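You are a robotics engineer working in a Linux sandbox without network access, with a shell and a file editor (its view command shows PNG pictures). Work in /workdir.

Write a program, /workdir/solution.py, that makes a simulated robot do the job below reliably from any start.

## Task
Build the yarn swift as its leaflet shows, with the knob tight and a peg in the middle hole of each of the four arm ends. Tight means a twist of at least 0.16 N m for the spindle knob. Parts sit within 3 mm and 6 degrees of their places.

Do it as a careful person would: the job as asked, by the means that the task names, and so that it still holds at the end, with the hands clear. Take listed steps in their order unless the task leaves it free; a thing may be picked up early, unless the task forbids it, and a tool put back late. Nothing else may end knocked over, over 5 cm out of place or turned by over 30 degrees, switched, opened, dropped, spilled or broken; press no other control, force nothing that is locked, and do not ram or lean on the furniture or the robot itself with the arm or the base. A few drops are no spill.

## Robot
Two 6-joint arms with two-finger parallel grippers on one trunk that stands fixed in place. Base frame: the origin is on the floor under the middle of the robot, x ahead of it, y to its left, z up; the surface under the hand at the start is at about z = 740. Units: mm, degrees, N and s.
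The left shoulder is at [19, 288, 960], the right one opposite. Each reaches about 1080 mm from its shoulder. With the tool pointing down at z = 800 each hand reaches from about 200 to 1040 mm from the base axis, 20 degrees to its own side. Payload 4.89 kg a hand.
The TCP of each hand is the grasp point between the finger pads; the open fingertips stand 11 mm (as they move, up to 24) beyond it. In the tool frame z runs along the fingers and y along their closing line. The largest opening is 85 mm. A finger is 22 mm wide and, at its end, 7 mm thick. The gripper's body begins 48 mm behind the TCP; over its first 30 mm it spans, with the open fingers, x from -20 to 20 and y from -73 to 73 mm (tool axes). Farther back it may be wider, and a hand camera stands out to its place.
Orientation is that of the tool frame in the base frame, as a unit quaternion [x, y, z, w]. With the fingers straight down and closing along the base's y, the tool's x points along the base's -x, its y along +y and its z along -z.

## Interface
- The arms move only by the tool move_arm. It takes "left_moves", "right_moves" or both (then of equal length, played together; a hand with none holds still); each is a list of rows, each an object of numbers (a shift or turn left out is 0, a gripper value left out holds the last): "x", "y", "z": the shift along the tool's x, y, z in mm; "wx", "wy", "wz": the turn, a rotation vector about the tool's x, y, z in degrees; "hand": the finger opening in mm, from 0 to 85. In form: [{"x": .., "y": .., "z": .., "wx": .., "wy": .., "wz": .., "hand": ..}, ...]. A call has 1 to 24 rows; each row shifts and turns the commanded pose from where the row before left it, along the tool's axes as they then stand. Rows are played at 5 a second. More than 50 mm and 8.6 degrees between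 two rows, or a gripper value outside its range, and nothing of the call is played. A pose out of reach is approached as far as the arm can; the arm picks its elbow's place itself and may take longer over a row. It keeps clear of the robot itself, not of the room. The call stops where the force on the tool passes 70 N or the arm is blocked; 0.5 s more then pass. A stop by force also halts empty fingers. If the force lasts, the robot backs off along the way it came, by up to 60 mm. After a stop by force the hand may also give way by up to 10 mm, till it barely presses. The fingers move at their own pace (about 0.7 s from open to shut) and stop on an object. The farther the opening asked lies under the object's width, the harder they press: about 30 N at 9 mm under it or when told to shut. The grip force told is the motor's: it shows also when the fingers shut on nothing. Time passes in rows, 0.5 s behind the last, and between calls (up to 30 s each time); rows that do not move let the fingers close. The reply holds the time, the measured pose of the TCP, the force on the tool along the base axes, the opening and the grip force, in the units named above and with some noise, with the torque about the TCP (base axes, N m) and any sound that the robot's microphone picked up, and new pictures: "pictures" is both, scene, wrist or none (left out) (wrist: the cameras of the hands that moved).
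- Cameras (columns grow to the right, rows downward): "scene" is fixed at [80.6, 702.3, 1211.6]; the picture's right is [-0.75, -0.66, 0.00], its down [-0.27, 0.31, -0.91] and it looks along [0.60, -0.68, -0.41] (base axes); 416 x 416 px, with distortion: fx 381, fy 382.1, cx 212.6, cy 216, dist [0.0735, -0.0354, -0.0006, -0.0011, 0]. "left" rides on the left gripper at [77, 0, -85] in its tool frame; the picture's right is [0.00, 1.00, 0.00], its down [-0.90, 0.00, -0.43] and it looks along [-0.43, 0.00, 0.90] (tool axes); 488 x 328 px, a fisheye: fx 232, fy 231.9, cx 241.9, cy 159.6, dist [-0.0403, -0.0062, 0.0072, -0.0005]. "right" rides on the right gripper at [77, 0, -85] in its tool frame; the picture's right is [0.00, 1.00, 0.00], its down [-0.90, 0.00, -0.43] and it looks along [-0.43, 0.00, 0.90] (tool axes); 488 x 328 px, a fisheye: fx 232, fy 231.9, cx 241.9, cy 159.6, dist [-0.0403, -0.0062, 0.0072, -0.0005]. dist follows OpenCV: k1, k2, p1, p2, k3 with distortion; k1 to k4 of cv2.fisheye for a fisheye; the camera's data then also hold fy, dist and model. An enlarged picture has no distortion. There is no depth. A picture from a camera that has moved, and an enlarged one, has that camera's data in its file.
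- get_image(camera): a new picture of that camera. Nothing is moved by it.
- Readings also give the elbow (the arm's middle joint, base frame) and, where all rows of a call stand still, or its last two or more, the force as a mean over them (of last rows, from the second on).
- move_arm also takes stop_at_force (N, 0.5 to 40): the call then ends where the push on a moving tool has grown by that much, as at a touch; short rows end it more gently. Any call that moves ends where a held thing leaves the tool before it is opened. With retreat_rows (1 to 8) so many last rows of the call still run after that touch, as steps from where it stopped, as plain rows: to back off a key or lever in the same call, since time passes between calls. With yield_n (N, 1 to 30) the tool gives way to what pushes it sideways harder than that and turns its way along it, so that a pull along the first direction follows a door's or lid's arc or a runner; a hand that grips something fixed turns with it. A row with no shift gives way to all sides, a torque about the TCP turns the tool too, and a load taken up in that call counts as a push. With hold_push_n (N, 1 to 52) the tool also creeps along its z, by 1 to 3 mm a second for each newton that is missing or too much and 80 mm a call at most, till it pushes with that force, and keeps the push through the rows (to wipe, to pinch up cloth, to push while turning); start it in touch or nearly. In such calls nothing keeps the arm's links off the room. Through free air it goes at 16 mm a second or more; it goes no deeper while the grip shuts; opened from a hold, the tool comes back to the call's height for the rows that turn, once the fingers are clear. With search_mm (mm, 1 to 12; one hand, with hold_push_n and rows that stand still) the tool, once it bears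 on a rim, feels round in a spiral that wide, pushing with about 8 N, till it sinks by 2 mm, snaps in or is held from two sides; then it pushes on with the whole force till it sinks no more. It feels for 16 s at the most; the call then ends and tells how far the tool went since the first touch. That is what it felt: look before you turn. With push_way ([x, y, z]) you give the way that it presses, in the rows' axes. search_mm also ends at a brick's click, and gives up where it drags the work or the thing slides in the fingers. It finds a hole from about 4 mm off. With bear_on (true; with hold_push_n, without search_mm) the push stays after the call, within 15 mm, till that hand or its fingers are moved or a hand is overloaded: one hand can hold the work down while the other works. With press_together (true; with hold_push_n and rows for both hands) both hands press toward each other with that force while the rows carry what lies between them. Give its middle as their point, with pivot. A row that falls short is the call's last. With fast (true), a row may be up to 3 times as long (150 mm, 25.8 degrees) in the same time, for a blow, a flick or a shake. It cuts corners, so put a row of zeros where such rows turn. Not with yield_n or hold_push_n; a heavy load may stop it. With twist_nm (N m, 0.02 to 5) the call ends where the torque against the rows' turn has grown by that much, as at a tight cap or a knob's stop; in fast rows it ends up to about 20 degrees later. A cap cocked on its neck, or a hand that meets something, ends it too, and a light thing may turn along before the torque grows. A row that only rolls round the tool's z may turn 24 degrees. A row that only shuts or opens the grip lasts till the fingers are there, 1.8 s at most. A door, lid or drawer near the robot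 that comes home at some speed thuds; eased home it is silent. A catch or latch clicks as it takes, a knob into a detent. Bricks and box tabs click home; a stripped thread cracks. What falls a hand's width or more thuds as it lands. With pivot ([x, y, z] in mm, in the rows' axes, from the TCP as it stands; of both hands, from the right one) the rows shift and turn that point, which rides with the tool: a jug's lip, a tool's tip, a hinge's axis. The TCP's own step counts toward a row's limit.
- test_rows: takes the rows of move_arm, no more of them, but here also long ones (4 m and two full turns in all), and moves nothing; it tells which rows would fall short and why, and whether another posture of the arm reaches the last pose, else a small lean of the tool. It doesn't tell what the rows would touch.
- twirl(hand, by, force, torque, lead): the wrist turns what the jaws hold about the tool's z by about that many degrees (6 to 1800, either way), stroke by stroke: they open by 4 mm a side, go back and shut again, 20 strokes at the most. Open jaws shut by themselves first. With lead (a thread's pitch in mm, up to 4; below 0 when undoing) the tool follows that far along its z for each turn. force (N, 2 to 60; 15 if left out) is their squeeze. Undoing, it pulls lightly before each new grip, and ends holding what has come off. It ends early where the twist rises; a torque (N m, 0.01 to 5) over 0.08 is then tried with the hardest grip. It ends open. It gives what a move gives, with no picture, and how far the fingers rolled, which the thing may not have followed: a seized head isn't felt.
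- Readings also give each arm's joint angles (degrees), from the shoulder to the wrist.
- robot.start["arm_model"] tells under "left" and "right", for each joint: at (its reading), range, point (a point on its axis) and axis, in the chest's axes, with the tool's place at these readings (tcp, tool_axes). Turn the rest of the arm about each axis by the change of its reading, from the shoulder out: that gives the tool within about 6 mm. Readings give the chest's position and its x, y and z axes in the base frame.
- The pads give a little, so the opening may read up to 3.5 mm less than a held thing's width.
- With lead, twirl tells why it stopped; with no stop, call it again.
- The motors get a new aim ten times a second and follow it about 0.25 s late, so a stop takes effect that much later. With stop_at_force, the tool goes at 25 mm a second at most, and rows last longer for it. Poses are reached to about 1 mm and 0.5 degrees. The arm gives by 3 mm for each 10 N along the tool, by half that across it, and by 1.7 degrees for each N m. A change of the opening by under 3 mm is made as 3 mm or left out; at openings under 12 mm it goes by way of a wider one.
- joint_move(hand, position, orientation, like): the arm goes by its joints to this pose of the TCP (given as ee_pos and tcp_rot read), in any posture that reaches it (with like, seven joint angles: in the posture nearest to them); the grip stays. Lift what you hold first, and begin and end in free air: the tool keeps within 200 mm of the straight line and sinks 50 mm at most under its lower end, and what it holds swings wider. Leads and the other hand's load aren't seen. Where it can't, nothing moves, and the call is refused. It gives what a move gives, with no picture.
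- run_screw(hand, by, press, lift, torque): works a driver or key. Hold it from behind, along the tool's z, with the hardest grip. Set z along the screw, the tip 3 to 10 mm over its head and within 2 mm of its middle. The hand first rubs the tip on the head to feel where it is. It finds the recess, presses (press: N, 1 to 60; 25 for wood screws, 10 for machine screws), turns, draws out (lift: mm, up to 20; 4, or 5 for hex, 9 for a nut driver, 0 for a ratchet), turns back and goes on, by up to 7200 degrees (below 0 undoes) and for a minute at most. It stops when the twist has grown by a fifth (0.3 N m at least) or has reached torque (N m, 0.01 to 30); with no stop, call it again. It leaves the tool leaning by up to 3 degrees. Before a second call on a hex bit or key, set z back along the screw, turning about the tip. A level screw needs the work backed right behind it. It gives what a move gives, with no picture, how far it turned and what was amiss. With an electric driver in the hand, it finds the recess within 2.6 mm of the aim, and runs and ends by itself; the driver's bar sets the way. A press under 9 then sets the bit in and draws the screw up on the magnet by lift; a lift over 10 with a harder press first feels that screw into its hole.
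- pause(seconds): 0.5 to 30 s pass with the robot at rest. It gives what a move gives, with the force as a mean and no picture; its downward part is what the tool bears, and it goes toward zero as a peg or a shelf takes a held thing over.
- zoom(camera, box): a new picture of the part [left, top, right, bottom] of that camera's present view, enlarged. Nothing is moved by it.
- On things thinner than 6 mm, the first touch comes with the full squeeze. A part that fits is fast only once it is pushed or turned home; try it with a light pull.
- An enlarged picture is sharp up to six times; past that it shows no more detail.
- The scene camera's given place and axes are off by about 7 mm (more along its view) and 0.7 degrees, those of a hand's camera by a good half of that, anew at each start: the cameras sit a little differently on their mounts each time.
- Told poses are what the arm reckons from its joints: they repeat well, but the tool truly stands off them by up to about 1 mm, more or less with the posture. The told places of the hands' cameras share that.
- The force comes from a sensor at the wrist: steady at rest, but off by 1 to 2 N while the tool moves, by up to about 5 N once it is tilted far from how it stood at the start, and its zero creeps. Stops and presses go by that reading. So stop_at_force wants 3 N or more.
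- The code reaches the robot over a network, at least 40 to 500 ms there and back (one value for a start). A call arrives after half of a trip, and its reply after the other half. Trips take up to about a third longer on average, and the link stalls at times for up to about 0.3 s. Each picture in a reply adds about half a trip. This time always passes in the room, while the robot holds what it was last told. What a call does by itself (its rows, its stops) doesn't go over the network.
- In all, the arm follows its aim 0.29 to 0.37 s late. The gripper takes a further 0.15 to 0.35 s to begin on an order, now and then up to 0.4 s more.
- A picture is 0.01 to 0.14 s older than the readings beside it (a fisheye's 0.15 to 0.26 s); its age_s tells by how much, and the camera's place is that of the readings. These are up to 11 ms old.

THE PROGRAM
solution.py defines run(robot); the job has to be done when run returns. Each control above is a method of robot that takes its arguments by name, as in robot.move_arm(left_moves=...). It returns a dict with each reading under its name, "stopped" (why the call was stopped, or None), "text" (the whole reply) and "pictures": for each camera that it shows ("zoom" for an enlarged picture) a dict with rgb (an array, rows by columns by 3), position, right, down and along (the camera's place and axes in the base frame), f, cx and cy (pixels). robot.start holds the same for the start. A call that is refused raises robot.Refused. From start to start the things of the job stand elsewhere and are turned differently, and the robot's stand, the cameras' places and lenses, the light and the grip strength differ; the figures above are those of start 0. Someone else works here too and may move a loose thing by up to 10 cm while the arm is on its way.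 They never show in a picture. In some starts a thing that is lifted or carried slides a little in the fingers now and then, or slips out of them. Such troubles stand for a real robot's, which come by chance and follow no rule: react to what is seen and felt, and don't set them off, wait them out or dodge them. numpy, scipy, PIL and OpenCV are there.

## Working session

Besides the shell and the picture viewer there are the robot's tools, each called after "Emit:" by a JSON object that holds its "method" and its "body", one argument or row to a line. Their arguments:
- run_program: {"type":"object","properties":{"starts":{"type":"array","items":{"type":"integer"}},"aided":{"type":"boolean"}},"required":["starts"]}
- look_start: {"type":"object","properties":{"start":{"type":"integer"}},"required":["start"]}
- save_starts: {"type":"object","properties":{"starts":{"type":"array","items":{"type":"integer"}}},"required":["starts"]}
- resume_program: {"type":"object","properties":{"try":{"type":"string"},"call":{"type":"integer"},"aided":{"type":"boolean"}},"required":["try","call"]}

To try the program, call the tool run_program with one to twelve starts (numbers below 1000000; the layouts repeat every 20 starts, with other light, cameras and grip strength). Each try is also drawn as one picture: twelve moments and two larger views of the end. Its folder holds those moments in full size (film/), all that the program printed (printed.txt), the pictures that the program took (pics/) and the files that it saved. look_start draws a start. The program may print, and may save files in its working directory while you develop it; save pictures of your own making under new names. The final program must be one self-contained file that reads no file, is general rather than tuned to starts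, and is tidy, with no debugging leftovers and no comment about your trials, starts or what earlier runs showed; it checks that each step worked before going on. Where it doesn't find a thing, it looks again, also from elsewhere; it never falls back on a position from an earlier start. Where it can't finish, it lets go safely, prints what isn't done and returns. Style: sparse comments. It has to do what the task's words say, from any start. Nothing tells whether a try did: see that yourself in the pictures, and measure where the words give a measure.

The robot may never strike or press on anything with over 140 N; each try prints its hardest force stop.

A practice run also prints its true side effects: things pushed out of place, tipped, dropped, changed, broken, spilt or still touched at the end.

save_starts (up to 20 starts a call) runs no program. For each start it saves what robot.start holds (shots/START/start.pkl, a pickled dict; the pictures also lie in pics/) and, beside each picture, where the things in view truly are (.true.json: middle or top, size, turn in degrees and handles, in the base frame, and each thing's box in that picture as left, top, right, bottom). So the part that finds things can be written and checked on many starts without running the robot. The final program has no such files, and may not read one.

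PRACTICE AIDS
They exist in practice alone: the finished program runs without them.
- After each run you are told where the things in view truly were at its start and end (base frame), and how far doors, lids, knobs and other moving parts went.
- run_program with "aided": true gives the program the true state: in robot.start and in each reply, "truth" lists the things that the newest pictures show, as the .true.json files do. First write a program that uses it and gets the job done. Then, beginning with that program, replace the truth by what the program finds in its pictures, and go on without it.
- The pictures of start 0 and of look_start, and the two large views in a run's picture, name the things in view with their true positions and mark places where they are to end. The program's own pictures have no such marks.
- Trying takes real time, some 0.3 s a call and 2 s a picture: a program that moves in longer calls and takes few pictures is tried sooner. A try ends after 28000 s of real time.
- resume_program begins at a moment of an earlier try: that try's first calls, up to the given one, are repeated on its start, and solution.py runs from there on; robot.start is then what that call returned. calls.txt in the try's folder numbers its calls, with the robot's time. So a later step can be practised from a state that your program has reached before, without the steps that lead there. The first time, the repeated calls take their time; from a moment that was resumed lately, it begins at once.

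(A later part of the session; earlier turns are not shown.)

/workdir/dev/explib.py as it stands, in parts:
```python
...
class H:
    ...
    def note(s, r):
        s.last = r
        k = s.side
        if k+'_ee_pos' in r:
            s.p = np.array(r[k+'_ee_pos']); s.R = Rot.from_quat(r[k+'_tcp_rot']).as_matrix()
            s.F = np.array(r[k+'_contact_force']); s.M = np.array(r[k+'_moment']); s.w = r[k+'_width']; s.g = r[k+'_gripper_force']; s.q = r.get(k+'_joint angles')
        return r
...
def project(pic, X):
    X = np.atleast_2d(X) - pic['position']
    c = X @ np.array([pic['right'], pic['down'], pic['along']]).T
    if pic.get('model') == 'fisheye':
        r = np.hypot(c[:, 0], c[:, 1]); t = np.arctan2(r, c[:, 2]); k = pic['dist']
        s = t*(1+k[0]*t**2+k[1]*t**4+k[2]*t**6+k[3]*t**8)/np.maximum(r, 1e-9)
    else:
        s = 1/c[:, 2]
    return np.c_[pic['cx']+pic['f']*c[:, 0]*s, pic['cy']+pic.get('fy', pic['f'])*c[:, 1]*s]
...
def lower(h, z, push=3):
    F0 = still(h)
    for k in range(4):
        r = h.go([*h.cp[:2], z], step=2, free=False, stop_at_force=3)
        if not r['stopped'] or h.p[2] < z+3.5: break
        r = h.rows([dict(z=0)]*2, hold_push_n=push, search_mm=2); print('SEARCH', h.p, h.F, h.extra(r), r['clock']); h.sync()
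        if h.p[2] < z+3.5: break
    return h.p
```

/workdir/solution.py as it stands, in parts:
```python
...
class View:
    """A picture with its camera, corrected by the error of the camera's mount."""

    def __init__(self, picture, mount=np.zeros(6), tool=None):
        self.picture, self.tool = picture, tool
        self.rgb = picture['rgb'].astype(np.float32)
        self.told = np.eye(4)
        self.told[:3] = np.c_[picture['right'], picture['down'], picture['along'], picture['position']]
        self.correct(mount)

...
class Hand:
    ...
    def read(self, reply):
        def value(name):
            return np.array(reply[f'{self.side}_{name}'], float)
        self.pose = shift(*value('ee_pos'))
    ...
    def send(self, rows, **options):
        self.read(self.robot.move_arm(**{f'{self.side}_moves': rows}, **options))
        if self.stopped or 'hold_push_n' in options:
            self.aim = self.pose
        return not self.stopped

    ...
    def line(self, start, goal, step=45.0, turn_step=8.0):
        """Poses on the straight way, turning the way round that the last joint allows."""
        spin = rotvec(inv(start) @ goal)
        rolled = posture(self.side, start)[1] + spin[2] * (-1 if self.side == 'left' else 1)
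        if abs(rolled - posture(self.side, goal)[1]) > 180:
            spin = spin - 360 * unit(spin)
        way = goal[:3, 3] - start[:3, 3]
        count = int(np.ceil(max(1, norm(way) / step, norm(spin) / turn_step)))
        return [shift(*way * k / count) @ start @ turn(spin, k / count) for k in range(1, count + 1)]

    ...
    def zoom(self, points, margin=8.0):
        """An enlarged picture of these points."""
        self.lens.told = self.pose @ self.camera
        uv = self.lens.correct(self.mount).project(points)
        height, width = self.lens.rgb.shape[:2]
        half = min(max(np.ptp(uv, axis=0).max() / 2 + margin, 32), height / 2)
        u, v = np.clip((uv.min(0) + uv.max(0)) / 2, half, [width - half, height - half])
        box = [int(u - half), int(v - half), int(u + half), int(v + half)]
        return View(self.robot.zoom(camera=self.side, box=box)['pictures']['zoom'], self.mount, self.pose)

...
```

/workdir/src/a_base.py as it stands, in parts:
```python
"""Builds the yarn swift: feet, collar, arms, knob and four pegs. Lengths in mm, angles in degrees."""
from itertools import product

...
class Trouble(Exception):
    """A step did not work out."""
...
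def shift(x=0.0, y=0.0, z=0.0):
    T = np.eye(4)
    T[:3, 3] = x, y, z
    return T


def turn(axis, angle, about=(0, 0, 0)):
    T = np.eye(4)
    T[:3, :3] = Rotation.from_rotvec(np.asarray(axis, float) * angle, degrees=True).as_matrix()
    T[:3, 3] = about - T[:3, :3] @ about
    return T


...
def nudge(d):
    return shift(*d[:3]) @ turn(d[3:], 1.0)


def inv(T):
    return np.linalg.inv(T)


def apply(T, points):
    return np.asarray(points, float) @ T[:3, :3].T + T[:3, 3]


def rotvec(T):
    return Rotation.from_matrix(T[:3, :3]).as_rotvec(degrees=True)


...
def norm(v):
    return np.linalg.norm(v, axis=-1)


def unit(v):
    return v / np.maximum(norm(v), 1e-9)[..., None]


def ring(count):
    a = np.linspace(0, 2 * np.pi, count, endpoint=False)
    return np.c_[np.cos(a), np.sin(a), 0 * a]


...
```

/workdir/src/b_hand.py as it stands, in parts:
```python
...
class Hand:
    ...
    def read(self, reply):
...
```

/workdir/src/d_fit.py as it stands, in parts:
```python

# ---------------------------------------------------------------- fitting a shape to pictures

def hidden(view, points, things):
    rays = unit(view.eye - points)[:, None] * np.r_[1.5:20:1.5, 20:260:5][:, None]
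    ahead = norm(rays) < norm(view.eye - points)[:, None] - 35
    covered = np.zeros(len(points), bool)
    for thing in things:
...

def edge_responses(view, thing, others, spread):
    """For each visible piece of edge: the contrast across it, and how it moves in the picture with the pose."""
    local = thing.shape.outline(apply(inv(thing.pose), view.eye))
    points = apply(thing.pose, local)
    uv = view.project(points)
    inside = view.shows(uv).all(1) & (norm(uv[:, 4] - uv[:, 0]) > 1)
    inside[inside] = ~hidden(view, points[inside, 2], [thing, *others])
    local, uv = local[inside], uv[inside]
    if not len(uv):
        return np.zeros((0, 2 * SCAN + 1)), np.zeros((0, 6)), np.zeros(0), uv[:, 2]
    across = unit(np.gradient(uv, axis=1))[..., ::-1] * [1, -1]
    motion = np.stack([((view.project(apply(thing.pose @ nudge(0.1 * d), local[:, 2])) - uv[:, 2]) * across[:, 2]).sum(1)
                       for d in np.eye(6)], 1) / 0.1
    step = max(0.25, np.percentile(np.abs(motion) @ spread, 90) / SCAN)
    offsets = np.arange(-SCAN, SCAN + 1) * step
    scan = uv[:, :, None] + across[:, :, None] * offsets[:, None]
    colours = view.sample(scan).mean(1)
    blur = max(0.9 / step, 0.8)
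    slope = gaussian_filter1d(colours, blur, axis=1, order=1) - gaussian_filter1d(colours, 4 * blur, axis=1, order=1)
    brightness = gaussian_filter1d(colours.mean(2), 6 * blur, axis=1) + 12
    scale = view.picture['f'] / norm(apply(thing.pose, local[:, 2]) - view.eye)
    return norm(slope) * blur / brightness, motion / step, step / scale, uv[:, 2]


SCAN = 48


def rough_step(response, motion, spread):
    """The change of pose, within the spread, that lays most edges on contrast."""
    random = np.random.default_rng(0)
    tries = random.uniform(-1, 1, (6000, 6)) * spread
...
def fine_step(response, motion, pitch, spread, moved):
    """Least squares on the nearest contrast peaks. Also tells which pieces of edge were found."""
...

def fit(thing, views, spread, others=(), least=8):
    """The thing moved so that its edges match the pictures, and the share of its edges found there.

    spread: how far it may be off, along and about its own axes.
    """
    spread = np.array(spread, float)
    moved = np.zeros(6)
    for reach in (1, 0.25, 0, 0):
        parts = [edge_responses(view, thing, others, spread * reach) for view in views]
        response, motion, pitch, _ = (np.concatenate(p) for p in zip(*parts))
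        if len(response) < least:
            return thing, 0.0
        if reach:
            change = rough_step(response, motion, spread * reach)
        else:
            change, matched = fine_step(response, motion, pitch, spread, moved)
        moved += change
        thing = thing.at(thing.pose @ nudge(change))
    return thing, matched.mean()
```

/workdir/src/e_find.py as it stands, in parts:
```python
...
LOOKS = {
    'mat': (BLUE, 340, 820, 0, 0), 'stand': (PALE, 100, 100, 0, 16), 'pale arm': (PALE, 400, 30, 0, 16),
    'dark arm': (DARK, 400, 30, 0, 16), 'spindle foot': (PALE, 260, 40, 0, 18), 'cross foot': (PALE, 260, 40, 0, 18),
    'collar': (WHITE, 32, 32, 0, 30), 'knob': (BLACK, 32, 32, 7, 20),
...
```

```bash
cd /workdir; cat > src/c_shapes.py <<'E'


# ---------------------------------------------------------------- shapes (origin at the bottom middle, x along a bar)

FAR = 30.0


def stroke(a, b, piece=16.0):
    """A straight edge, cut into pieces of five points."""
    count = int(np.ceil(norm(np.subtract(b, a)) / piece))
    along = (np.arange(count)[:, None] + np.linspace(0.15, 0.85, 5)) / count
    return a + along[..., None] * np.subtract(b, a)


def circle(x, z, radius):
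    count = 12 if radius < 10 else 20
    return ring(5 * count).reshape(count, 5, 3) * radius + [x, 0, z]


class Shape:
    """Solids for clearance and sight lines, and edges to look for in pictures."""

    def __init__(self, solids, edges=(), profile=()):
        self.solids = np.array(solids, float)
        self.edges, self.profile = list(edges), profile
        self.low = (self.solids[:, :3] - self.solids[:, 3:6]).min(0)
        self.high = (self.solids[:, :3] + self.solids[:, 3:6]).max(0)

    def gap(self, points):
        """Signed distance of each point, up to FAR."""
        near = ((points > self.low - FAR) & (points < self.high + FAR)).all(-1)
        middle, half, corner = self.solids[:, :3], self.solids[:, 3:6], self.solids[:, 6]
        q = np.abs(points[near][:, None] - middle) - half
        flat = q[..., :2] + corner[:, None]
        side = norm(np.maximum(flat, 0)) + np.minimum(flat.max(-1), 0) - corner
        gap = np.full(near.shape, FAR)
        gap[near] = (np.hypot(np.maximum(side, 0), np.maximum(q[..., 2], 0))
                     + np.minimum(np.maximum(side, q[..., 2]), 0)).min(-1, initial=FAR)
        return gap

    def outline(self, eye):
        edges = list(self.edges)
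        toward = unit(eye * [1, 1, 0])
        for (r0, z0), (r1, z1) in zip(self.profile, self.profile[1:]):
            cos = (r0 + (r1 - r0) * (eye[2] - z0) / (z1 - z0 + 1e-9)) / max(norm(eye[:2]), 1e-9)
            for sign in (-1, 1) if abs(cos) < 0.9 and z1 - z0 > 3 else ():
                d = cos * toward + sign * np.sqrt(1 - cos**2) * np.cross(Z, toward)
                edges.append(stroke(r0 * d + z0 * Z, r1 * d + z1 * Z, 8.0))
        return np.concatenate(edges) if edges else np.zeros((0, 5, 3))

    @cached_property
    def surface(self):
        points = []
        for *middle, hx, hy, hz, corner in self.solids:
            x, y, z = (np.linspace(-h, h, int(h / 7) + 2) for h in (hx, hy, hz))
            if corner:
                points += [middle + p * corner + h * Z for p in ring(12) for h in z]
            else:
                points += [np.add(middle, p) for p in product(x, y, z) if (np.abs(p) == (hx, hy, hz)).any()]
        return np.array(points)


def block(x0, x1, y0, y1, z0, z1):
    return [(x0 + x1) / 2, (y0 + y1) / 2, (z0 + z1) / 2, (x1 - x0) / 2, (y1 - y0) / 2, (z1 - z0) / 2, 0]


def rod(radius, z0, z1):
    return [0, 0, (z0 + z1) / 2, radius, radius, (z1 - z0) / 2, radius]


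def rods(profile):
    return [rod(min(r0, r1), z0, z1) for (r0, z0), (r1, z1) in zip(profile, profile[1:]) if z1 > z0]


def prism(section, width):
    """Edges of a body with this section in x and z."""
    edges = []
    for (x0, z0), (x1, z1) in zip(section, section[1:] + section[:1]):
        edges.append(stroke((x0, -width / 2, z0), (x0, width / 2, z0)))
        edges += [stroke((x0, y, z0), (x1, y, z1)) for y in (-width / 2, width / 2) if z0 == z1]
    return edges


def bar(length, width, height, notch_up, holes, post=()):
    a, b, mid = length / 2, width / 2, height / 2
    flat, cut = (0, height) if notch_up else (height, 0)
    n = b + 0.2
    section = [(-a, flat), (a, flat), (a, cut), (n, cut), (n, mid), (-n, mid), (-n, cut), (-a, cut)]
    solids = [block(-a, -n, -b, b, 0, height), block(n, a, -b, b, 0, height), block(-a, a, -b, b, *sorted((flat, mid)))]
    rims = [circle(x, mid if notch_up and x == 0 else height, HOLE) for x in holes]
    return Shape(solids + rods(post), prism(section, width) + rims, post)


def turned(profile, rims=()):
    return Shape(rods(profile), [circle(0, z, r) for r, z in rims], profile)


HOLE = 4.25
ARM_HOLES = (-180, -145, -110, 0, 110, 145, 180)
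SPINDLE = [(4, 9), (4, 65), (3, 65), (3, 78)]
SHAPES = {
    'spindle foot': bar(260, 40, 18, True, (), SPINDLE),
    'cross foot': bar(260, 40, 18, False, (0,)),
    'collar': turned([(16, 0), (16, 30)], [(16, 0), (16, 30), (HOLE, 30)]),
    'pale arm': bar(400, 30, 16, True, ARM_HOLES),
    'dark arm': bar(400, 30, 16, False, ARM_HOLES),
    'knob': turned([(9, 0), (9, 5), (15, 7), (16, 19), (13, 26)], [(13, 26)]),
    'peg': turned([(4, 0), (4, 14), (7.5, 14), (7.5, 102), (9.5, 107), (9.5, 111), (6, 115)], [(4, 1), (7.5, 14), (9.5, 111)]),
    'spindle': turned(SPINDLE),
    'hole': Shape([block(-9, 9, -9, 9, -9, 0)], [circle(0, 0, HOLE)]),
    'stand': Shape([block(-50, 50, -50, 50, 0, 16)], prism([(-50, 0), (50, 0), (50, 16), (-50, 16)], 100)),
    # the room behind the mat, where the leaflet leans
    'behind': Shape([block(214, 600, -600, 600, -20, 67), block(270, 600, -600, 600, 0, 150), block(325, 600, -600, 600, 0, 260)]),
}


class Thing:
    def __init__(self, kind, pose, shape=None):
        self.kind, self.pose, self.shape = kind, pose, shape or SHAPES.get(kind)
        self.place = pose[:3, 3]

    def at(self, pose):
        return Thing(self.kind, pose, self.shape)

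    def gap(self, points):
        return self.shape.gap(apply(inv(self.pose), points))


def clearance(points, poses, things):
    """For each pose, the least gap between these points, carried along with it, and the things."""
    poses = np.asarray(poses)
    placed = points @ poses[:, :3, :3].transpose(0, 2, 1) + poses[:, None, :3, 3]
    return np.min([thing.gap(placed).min(1) for thing in things], 0, initial=FAR)


@cache
def gripper(opening):
    """The hand with its camera, in the tool frame."""
    w = opening / 2
    tip = 24 - 13 * (opening / 85)**3
    solids = [block(-20, 20, -62 - opening / 8, 62 + opening / 8, -78, -48), block(-45, 45, -45, 45, -160, -78),
              block(45, 100, -20, 20, -115, -68)]
    for sign in (-1, 1):
        solids += [block(-11, 11, *sorted((sign * w, sign * (w + 11))), tip - 30, tip),
                   block(-15, 15, *sorted((sign * w, sign * (w + 26))), tip - 48, tip - 30),
                   block(-19, 19, *sorted((sign * (w + 2), sign * (w / 2 + 50))), -48, tip - 48)]
    return Shape(solids)
E
python3 - <<'E'
s=open('/workdir/src/a_base.py').read()
s=s.replace("from itertools import product","from functools import cache, cached_property\nfrom itertools import islice, product")
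open('/workdir/src/a_base.py','w').write(s)
s=open('/workdir/src/d_fit.py').read()
s=s.replace("def edge_responses(view, thing, others, spread):","def edge_responses(view, thing, others, spread, axes):")
s=s.replace("    local = thing.shape.outline(apply(inv(thing.pose), view.eye))\n    points = apply(thing.pose, local)","    points = apply(thing.pose, thing.shape.outline(apply(inv(thing.pose), view.eye)))")
s=s.replace("[thing, *others])\n    local, uv = local[inside], uv[inside]","[thing, *others, *view.blinds])\n    middles, uv = points[inside, 2], uv[inside]")
s=s.replace("np.zeros((0, 6)), np.zeros(0), uv[:, 2]","np.zeros((0, 6)), np.zeros(0)")
s=s.replace("apply(thing.pose @ nudge(0.1 * d), local[:, 2])","apply(axes @ nudge(0.1 * d) @ inv(axes), middles)")
s=s.replace("norm(apply(thing.pose, local[:, 2]) - view.eye)","norm(middles - view.eye)")
s=s.replace("step / scale, uv[:, 2]","step / scale")
i=s.index("def fit(")
s=s[:i]+'''def fit(thing, views, spread, others=(), axes=None):
    """The thing moved so that its edges match the pictures, and the share of its edges found there.

    spread: how far it may be off, along and about the axes (its own, unless others are given).
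    """
    spread, moved = np.array(spread, float), np.zeros(6)
    start, axes = thing.pose, thing.pose if axes is None else axes
    for reach in (1, 0.25, 0, 0):
        parts = [edge_responses(view, thing, others, spread * reach, axes @ nudge(moved)) for view in views]
        response, motion, pitch = (np.concatenate(p) for p in zip(*parts))
        if len(response) < 7:
            return thing.at(start), 0.0
        if reach:
            change = rough_step(response, motion, spread * reach)
        else:
            change, matched = fine_step(response, motion, pitch, spread, moved)
        moved += change
        thing = thing.at(axes @ nudge(moved) @ inv(axes) @ start)
    return thing, matched.mean()
'''
s=s.replace("\n\nSCAN = 48\n\n\n","\n\n").replace("pictures\n\ndef hidden","pictures\n\nSCAN = 48\n\n\ndef hidden")
open('/workdir/src/d_fit.py','w').write(s)
E
cat src/d_fit.py | head -45
```

```text
# ---------------------------------------------------------------- fitting a shape to pictures

SCAN = 48


def hidden(view, points, things):
    rays = unit(view.eye - points)[:, None] * np.r_[1.5:20:1.5, 20:260:5][:, None]
    ahead = norm(rays) < norm(view.eye - points)[:, None] - 35
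    covered = np.zeros(len(points), bool)
    for thing in things:
        covered |= ((thing.gap(points[:, None] + rays) < -0.15) & ahead).any(1)
    return covered


def edge_responses(view, thing, others, spread, axes):
    """For each visible piece of edge: the contrast across it, and how it moves in the picture with the pose."""
    points = apply(thing.pose, thing.shape.outline(apply(inv(thing.pose), view.eye)))
    uv = view.project(points)
    inside = view.shows(uv).all(1) & (norm(uv[:, 4] - uv[:, 0]) > 1)
    inside[inside] = ~hidden(view, points[inside, 2], [thing, *others, *view.blinds])
    middles, uv = points[inside, 2], uv[inside]
    if not len(uv):
        return np.zeros((0, 2 * SCAN + 1)), np.zeros((0, 6)), np.zeros(0)
    across = unit(np.gradient(uv, axis=1))[..., ::-1] * [1, -1]
    motion = np.stack([((view.project(apply(axes @ nudge(0.1 * d) @ inv(axes), middles)) - uv[:, 2]) * across[:, 2]).sum(1)
                       for d in np.eye(6)], 1) / 0.1
    step = max(0.25, np.percentile(np.abs(motion) @ spread, 90) / SCAN)
    offsets = np.arange(-SCAN, SCAN + 1) * step
    scan = uv[:, :, None] + across[:, :, None] * offsets[:, None]
    colours = view.sample(scan).mean(1)
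    blur = max(0.9 / step, 0.8)
    slope = gaussian_filter1d(colours, blur, axis=1, order=1) - gaussian_filter1d(colours, 4 * blur, axis=1, order=1)
    brightness = gaussian_filter1d(colours.mean(2), 6 * blur, axis=1) + 12
    scale = view.picture['f'] / norm(middles - view.eye)
    return norm(slope) * blur / brightness, motion / step, step / scale


def rough_step(response, motion, spread):
    """The change of pose, within the spread, that lays most edges on contrast."""
    random = np.random.default_rng(0)
    tries = random.uniform(-1, 1, (6000, 6)) * spread
    for scale in (0.08, 0.04, 0.015, 0.005):
        merit = gaussian_filter1d(response**2 / (response**2 + 0.08**2), 0.6 + 25 * scale, axis=1)
```

```bash
cd /workdir; df -h . | tail -1; du -sh runs; ls runs/022_start1/pics | head -5; python3 - <<'E'
import pickle,numpy as np
st=pickle.load(open('shots/3/start.pkl','rb'))
print(st['left_tcp_rot'],st['left_ee_pos'],st['left_moment'],st['pictures']['left']['right'],st['pictures']['left']['position'], st.keys())
E
cat > src/b_hand.py <<'E'


# ---------------------------------------------------------------- cameras and hands

class View:
    """A picture with its camera, corrected by the error of the camera's mount."""

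    def __init__(self, picture, mount=np.zeros(6), blinds=()):
        self.picture, self.blinds = picture, blinds
        self.rgb = picture['rgb'].astype(np.float32)
        self.told = np.eye(4)
        self.told[:3] = np.c_[picture['right'], picture['down'], picture['along'], picture['position']]
        self.correct(mount)

    def correct(self, mount):
        self.pose = self.told @ nudge(mount)
        self.eye = self.pose[:3, 3]
        return self

    def project(self, points):
        pic = self.picture
        c = (np.asarray(points, float) - self.eye) @ self.pose[:3, :3]
        r = np.maximum(np.hypot(c[..., 0], c[..., 1]), 1e-9)
        k = pic.get('dist')
        if pic.get('model') == 'fisheye':
            t = np.minimum(np.arctan2(r, c[..., 2]), 1.4)
            bent = t * (1 + k[0] * t**2 + k[1] * t**4 + k[2] * t**6 + k[3] * t**8)
        else:
            bent = t = np.minimum(r / np.maximum(c[..., 2], 1e-9), 1.2 if k is not None else 20)
            if k is not None:
                bent = t * (1 + k[0] * t**2 + k[1] * t**4)
        return c[..., :2] * (bent / r)[..., None] * [pic['f'], pic.get('fy', pic['f'])] + [pic['cx'], pic['cy']]

    def shows(self, uv):
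        return ((uv > 3) & (uv < np.subtract(self.rgb.shape[1::-1], 4))).all(-1)

    def sample(self, uv):
        flat = uv.reshape(len(uv), -1, 2).astype(np.float32)
        colours = cv2.remap(self.rgb, flat[..., 0], flat[..., 1], cv2.INTER_LINEAR, borderMode=cv2.BORDER_REPLICATE)
        return colours.reshape(*uv.shape[:-1], 3)


REACH, ROLL = 800, 165


class Hand:
    def __init__(self, robot, side):
        self.robot, self.side, self.sign = robot, side, 1 if side == 'left' else -1
        self.mount, self.held = np.zeros(6), None
        self.lens = View(robot.start['pictures'][side])
        self.read(robot.start)
        self.camera = inv(self.pose) @ self.lens.told
        self.aim = self.pose

    def read(self, reply):
        def value(name):
            return np.array(reply[f'{self.side}_{name}'], float)
        self.pose = shift(*value('ee_pos'))
        self.pose[:3, :3] = Rotation.from_quat(value('tcp_rot')).as_matrix()
        self.force, self.twist, self.width = value('contact_force'), value('moment')[2], float(value('width'))
        self.stopped = reply['stopped']

    def posture(self, T):
        """How far the arm is stretched at these tool poses (817 is straight), and the angle of its last joint."""
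        T = np.asarray(T)
        wrist = T[..., :3, 3] - 242 * T[..., :3, 2] - [60, 420 * self.sign, 960]
        swing = np.arctan2(wrist[..., 1], wrist[..., 0]) + self.sign * np.arcsin(np.minimum(1, 134 / norm(wrist[..., :2])))
        out = np.stack([np.cos(swing), np.sin(swing), 0 * swing], -1)
        link = unit(np.cross(np.cross(Z, out), T[..., :3, 2]))
        end = wrist + 100 * link
        roll = np.arctan2((T[..., :3, 1] * link).sum(-1), (T[..., :3, 0] * link).sum(-1))
        return np.hypot((end * out).sum(-1), end[..., 2]), self.sign * np.degrees(roll)

    @property
    def load(self):
        return self.held.at(self.pose @ self.held.pose)

    def send(self, rows, **options):
        """Plays the rows and tells whether they ran to their end."""
        self.read(self.robot.move_arm(**{f'{self.side}_moves': rows}, **options))
        if self.stopped or 'hold_push_n' in options or norm((self.pose - self.aim)[:3, 3]) > 8:
            self.aim = self.pose
        if self.held and (self.width < WIDTHS[self.held.kind] - 6 or 'left the tool' in (self.stopped or '')):
            kind, self.held = self.held.kind, None
            raise Trouble(f'the {kind} slipped out of the fingers')
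        if self.stopped and not options:
            raise Trouble(f'the {self.side} hand was stopped: {self.stopped}')
        return not self.stopped

    def follow(self, poses, opening=None, **options):
        for first in range(0, len(poses), 24):
            rows = []
            for T in poses[first:first + 24]:
                step, self.aim = inv(self.aim) @ T, T
                rows.append(dict(zip(('x', 'y', 'z', 'wx', 'wy', 'wz'), map(float, (*step[:3, 3], *rotvec(step))))))
            if opening is not None:
                rows[0]['hand'] = float(opening)
            if not self.send(rows, **options):
                return False
        return True

    def line(self, start, goal, step=45.0):
        """Poses on the straight way, turning the way round that the last joint allows."""
        spin = rotvec(inv(start) @ goal)
        if abs(self.posture(start)[1] - self.sign * spin[2] - self.posture(goal)[1]) > 180:
            spin = spin - 360 * unit(spin)
        way = goal[:3, 3] - start[:3, 3]
        count = int(np.ceil(max(1, norm(way) / step, norm(spin) / min(step / 2.5, 8))))
        return [shift(*way * k / count) @ start @ turn(spin, k / count) for k in range(1, count + 1)]

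    def move(self, *goals, step=45.0, settle=0, **options):
        poses = [self.aim]
        for goal in goals:
            poses += self.line(poses[-1], goal, step) + [goal]
        return self.follow(poses[1:-1] + [goal] * settle, **options)

    def rise(self, height, **options):
        return self.move(shift(z=height) @ self.aim, **options)

    def arrive(self, goal):
        """Brings the held thing exactly to this pose. The arm skips tiny steps, so it comes in from aside."""
        tool = goal @ inv(self.held.pose)
        for _ in range(3):
            self.move(shift(3, 3, 5) @ tool @ turn((1, 1, 1), 1.2), tool, settle=1)
            miss = inv(goal) @ self.load.pose
            note('arrive', miss[:3, 3], rotvec(miss))  #dev
            if norm(miss[:2, 3]) < 0.3 and norm(rotvec(miss)) < 0.35:
                return
            self.aim = self.pose

    def roll(self, angle, step, **options):
        count = int(np.ceil(abs(angle) / step))
        self.aim = self.aim @ turn(Z, angle)
        return self.send([{'wz': float(angle / count)}] * count, **options)

    def grip(self, opening):
        self.send([{'hand': float(opening)}])

    def body(self):
        return [Thing('hand', self.pose, gripper(round(self.width)))] + ([self.load] if self.held else [])

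    def look(self):
        return View(self.robot.get_image(camera=self.side)['pictures'][self.side], self.mount, self.body())

    def zoom(self, points, margin=10):
        """An enlarged picture of these points."""
        self.lens.told = self.pose @ self.camera
        height, width = self.lens.rgb.shape[:2]
        uv = np.clip(self.lens.correct(self.mount).project(points), 0, [width, height])
        half = min(max(np.ptp(uv, axis=0).max() / 2 + margin, 32), height / 2)
        u, v = np.clip((uv.min(0) + uv.max(0)) / 2, half, [width - half, height - half])
        box = [int(u - half), int(v - half), int(u + half), int(v + half)]
        return View(self.robot.zoom(camera=self.side, box=box)['pictures']['zoom'], self.mount, self.body())
E
```

```text
/dev/vda        252G  2.0G   80G   3% /
545M	runs
000_left.json
000_left.png
000_right.json
000_right.png
000_scene.json
[-0.001, 1.0, 0.0, 0.0] [582.2, 144.5, 1032.6] [0.0, 0.0, 0.0] [-1.1e-03  1.0e+00  7.0e-04] [ 504.8  144.4 1116.7] dict_keys(['stopped', 'text', 'clock', 'left_ee_pos', 'left_tcp_rot', 'left_contact_force', 'left_moment', 'left_width', 'left_gripper_force', 'left_joint angles', 'left_elbow', 'right_ee_pos', 'right_tcp_rot', 'right_contact_force', 'right_moment', 'right_width', 'right_gripper_force', 'right_joint angles', 'right_elbow', 'chest position', 'chest axes', 'pictures', 'arm_model'])
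```

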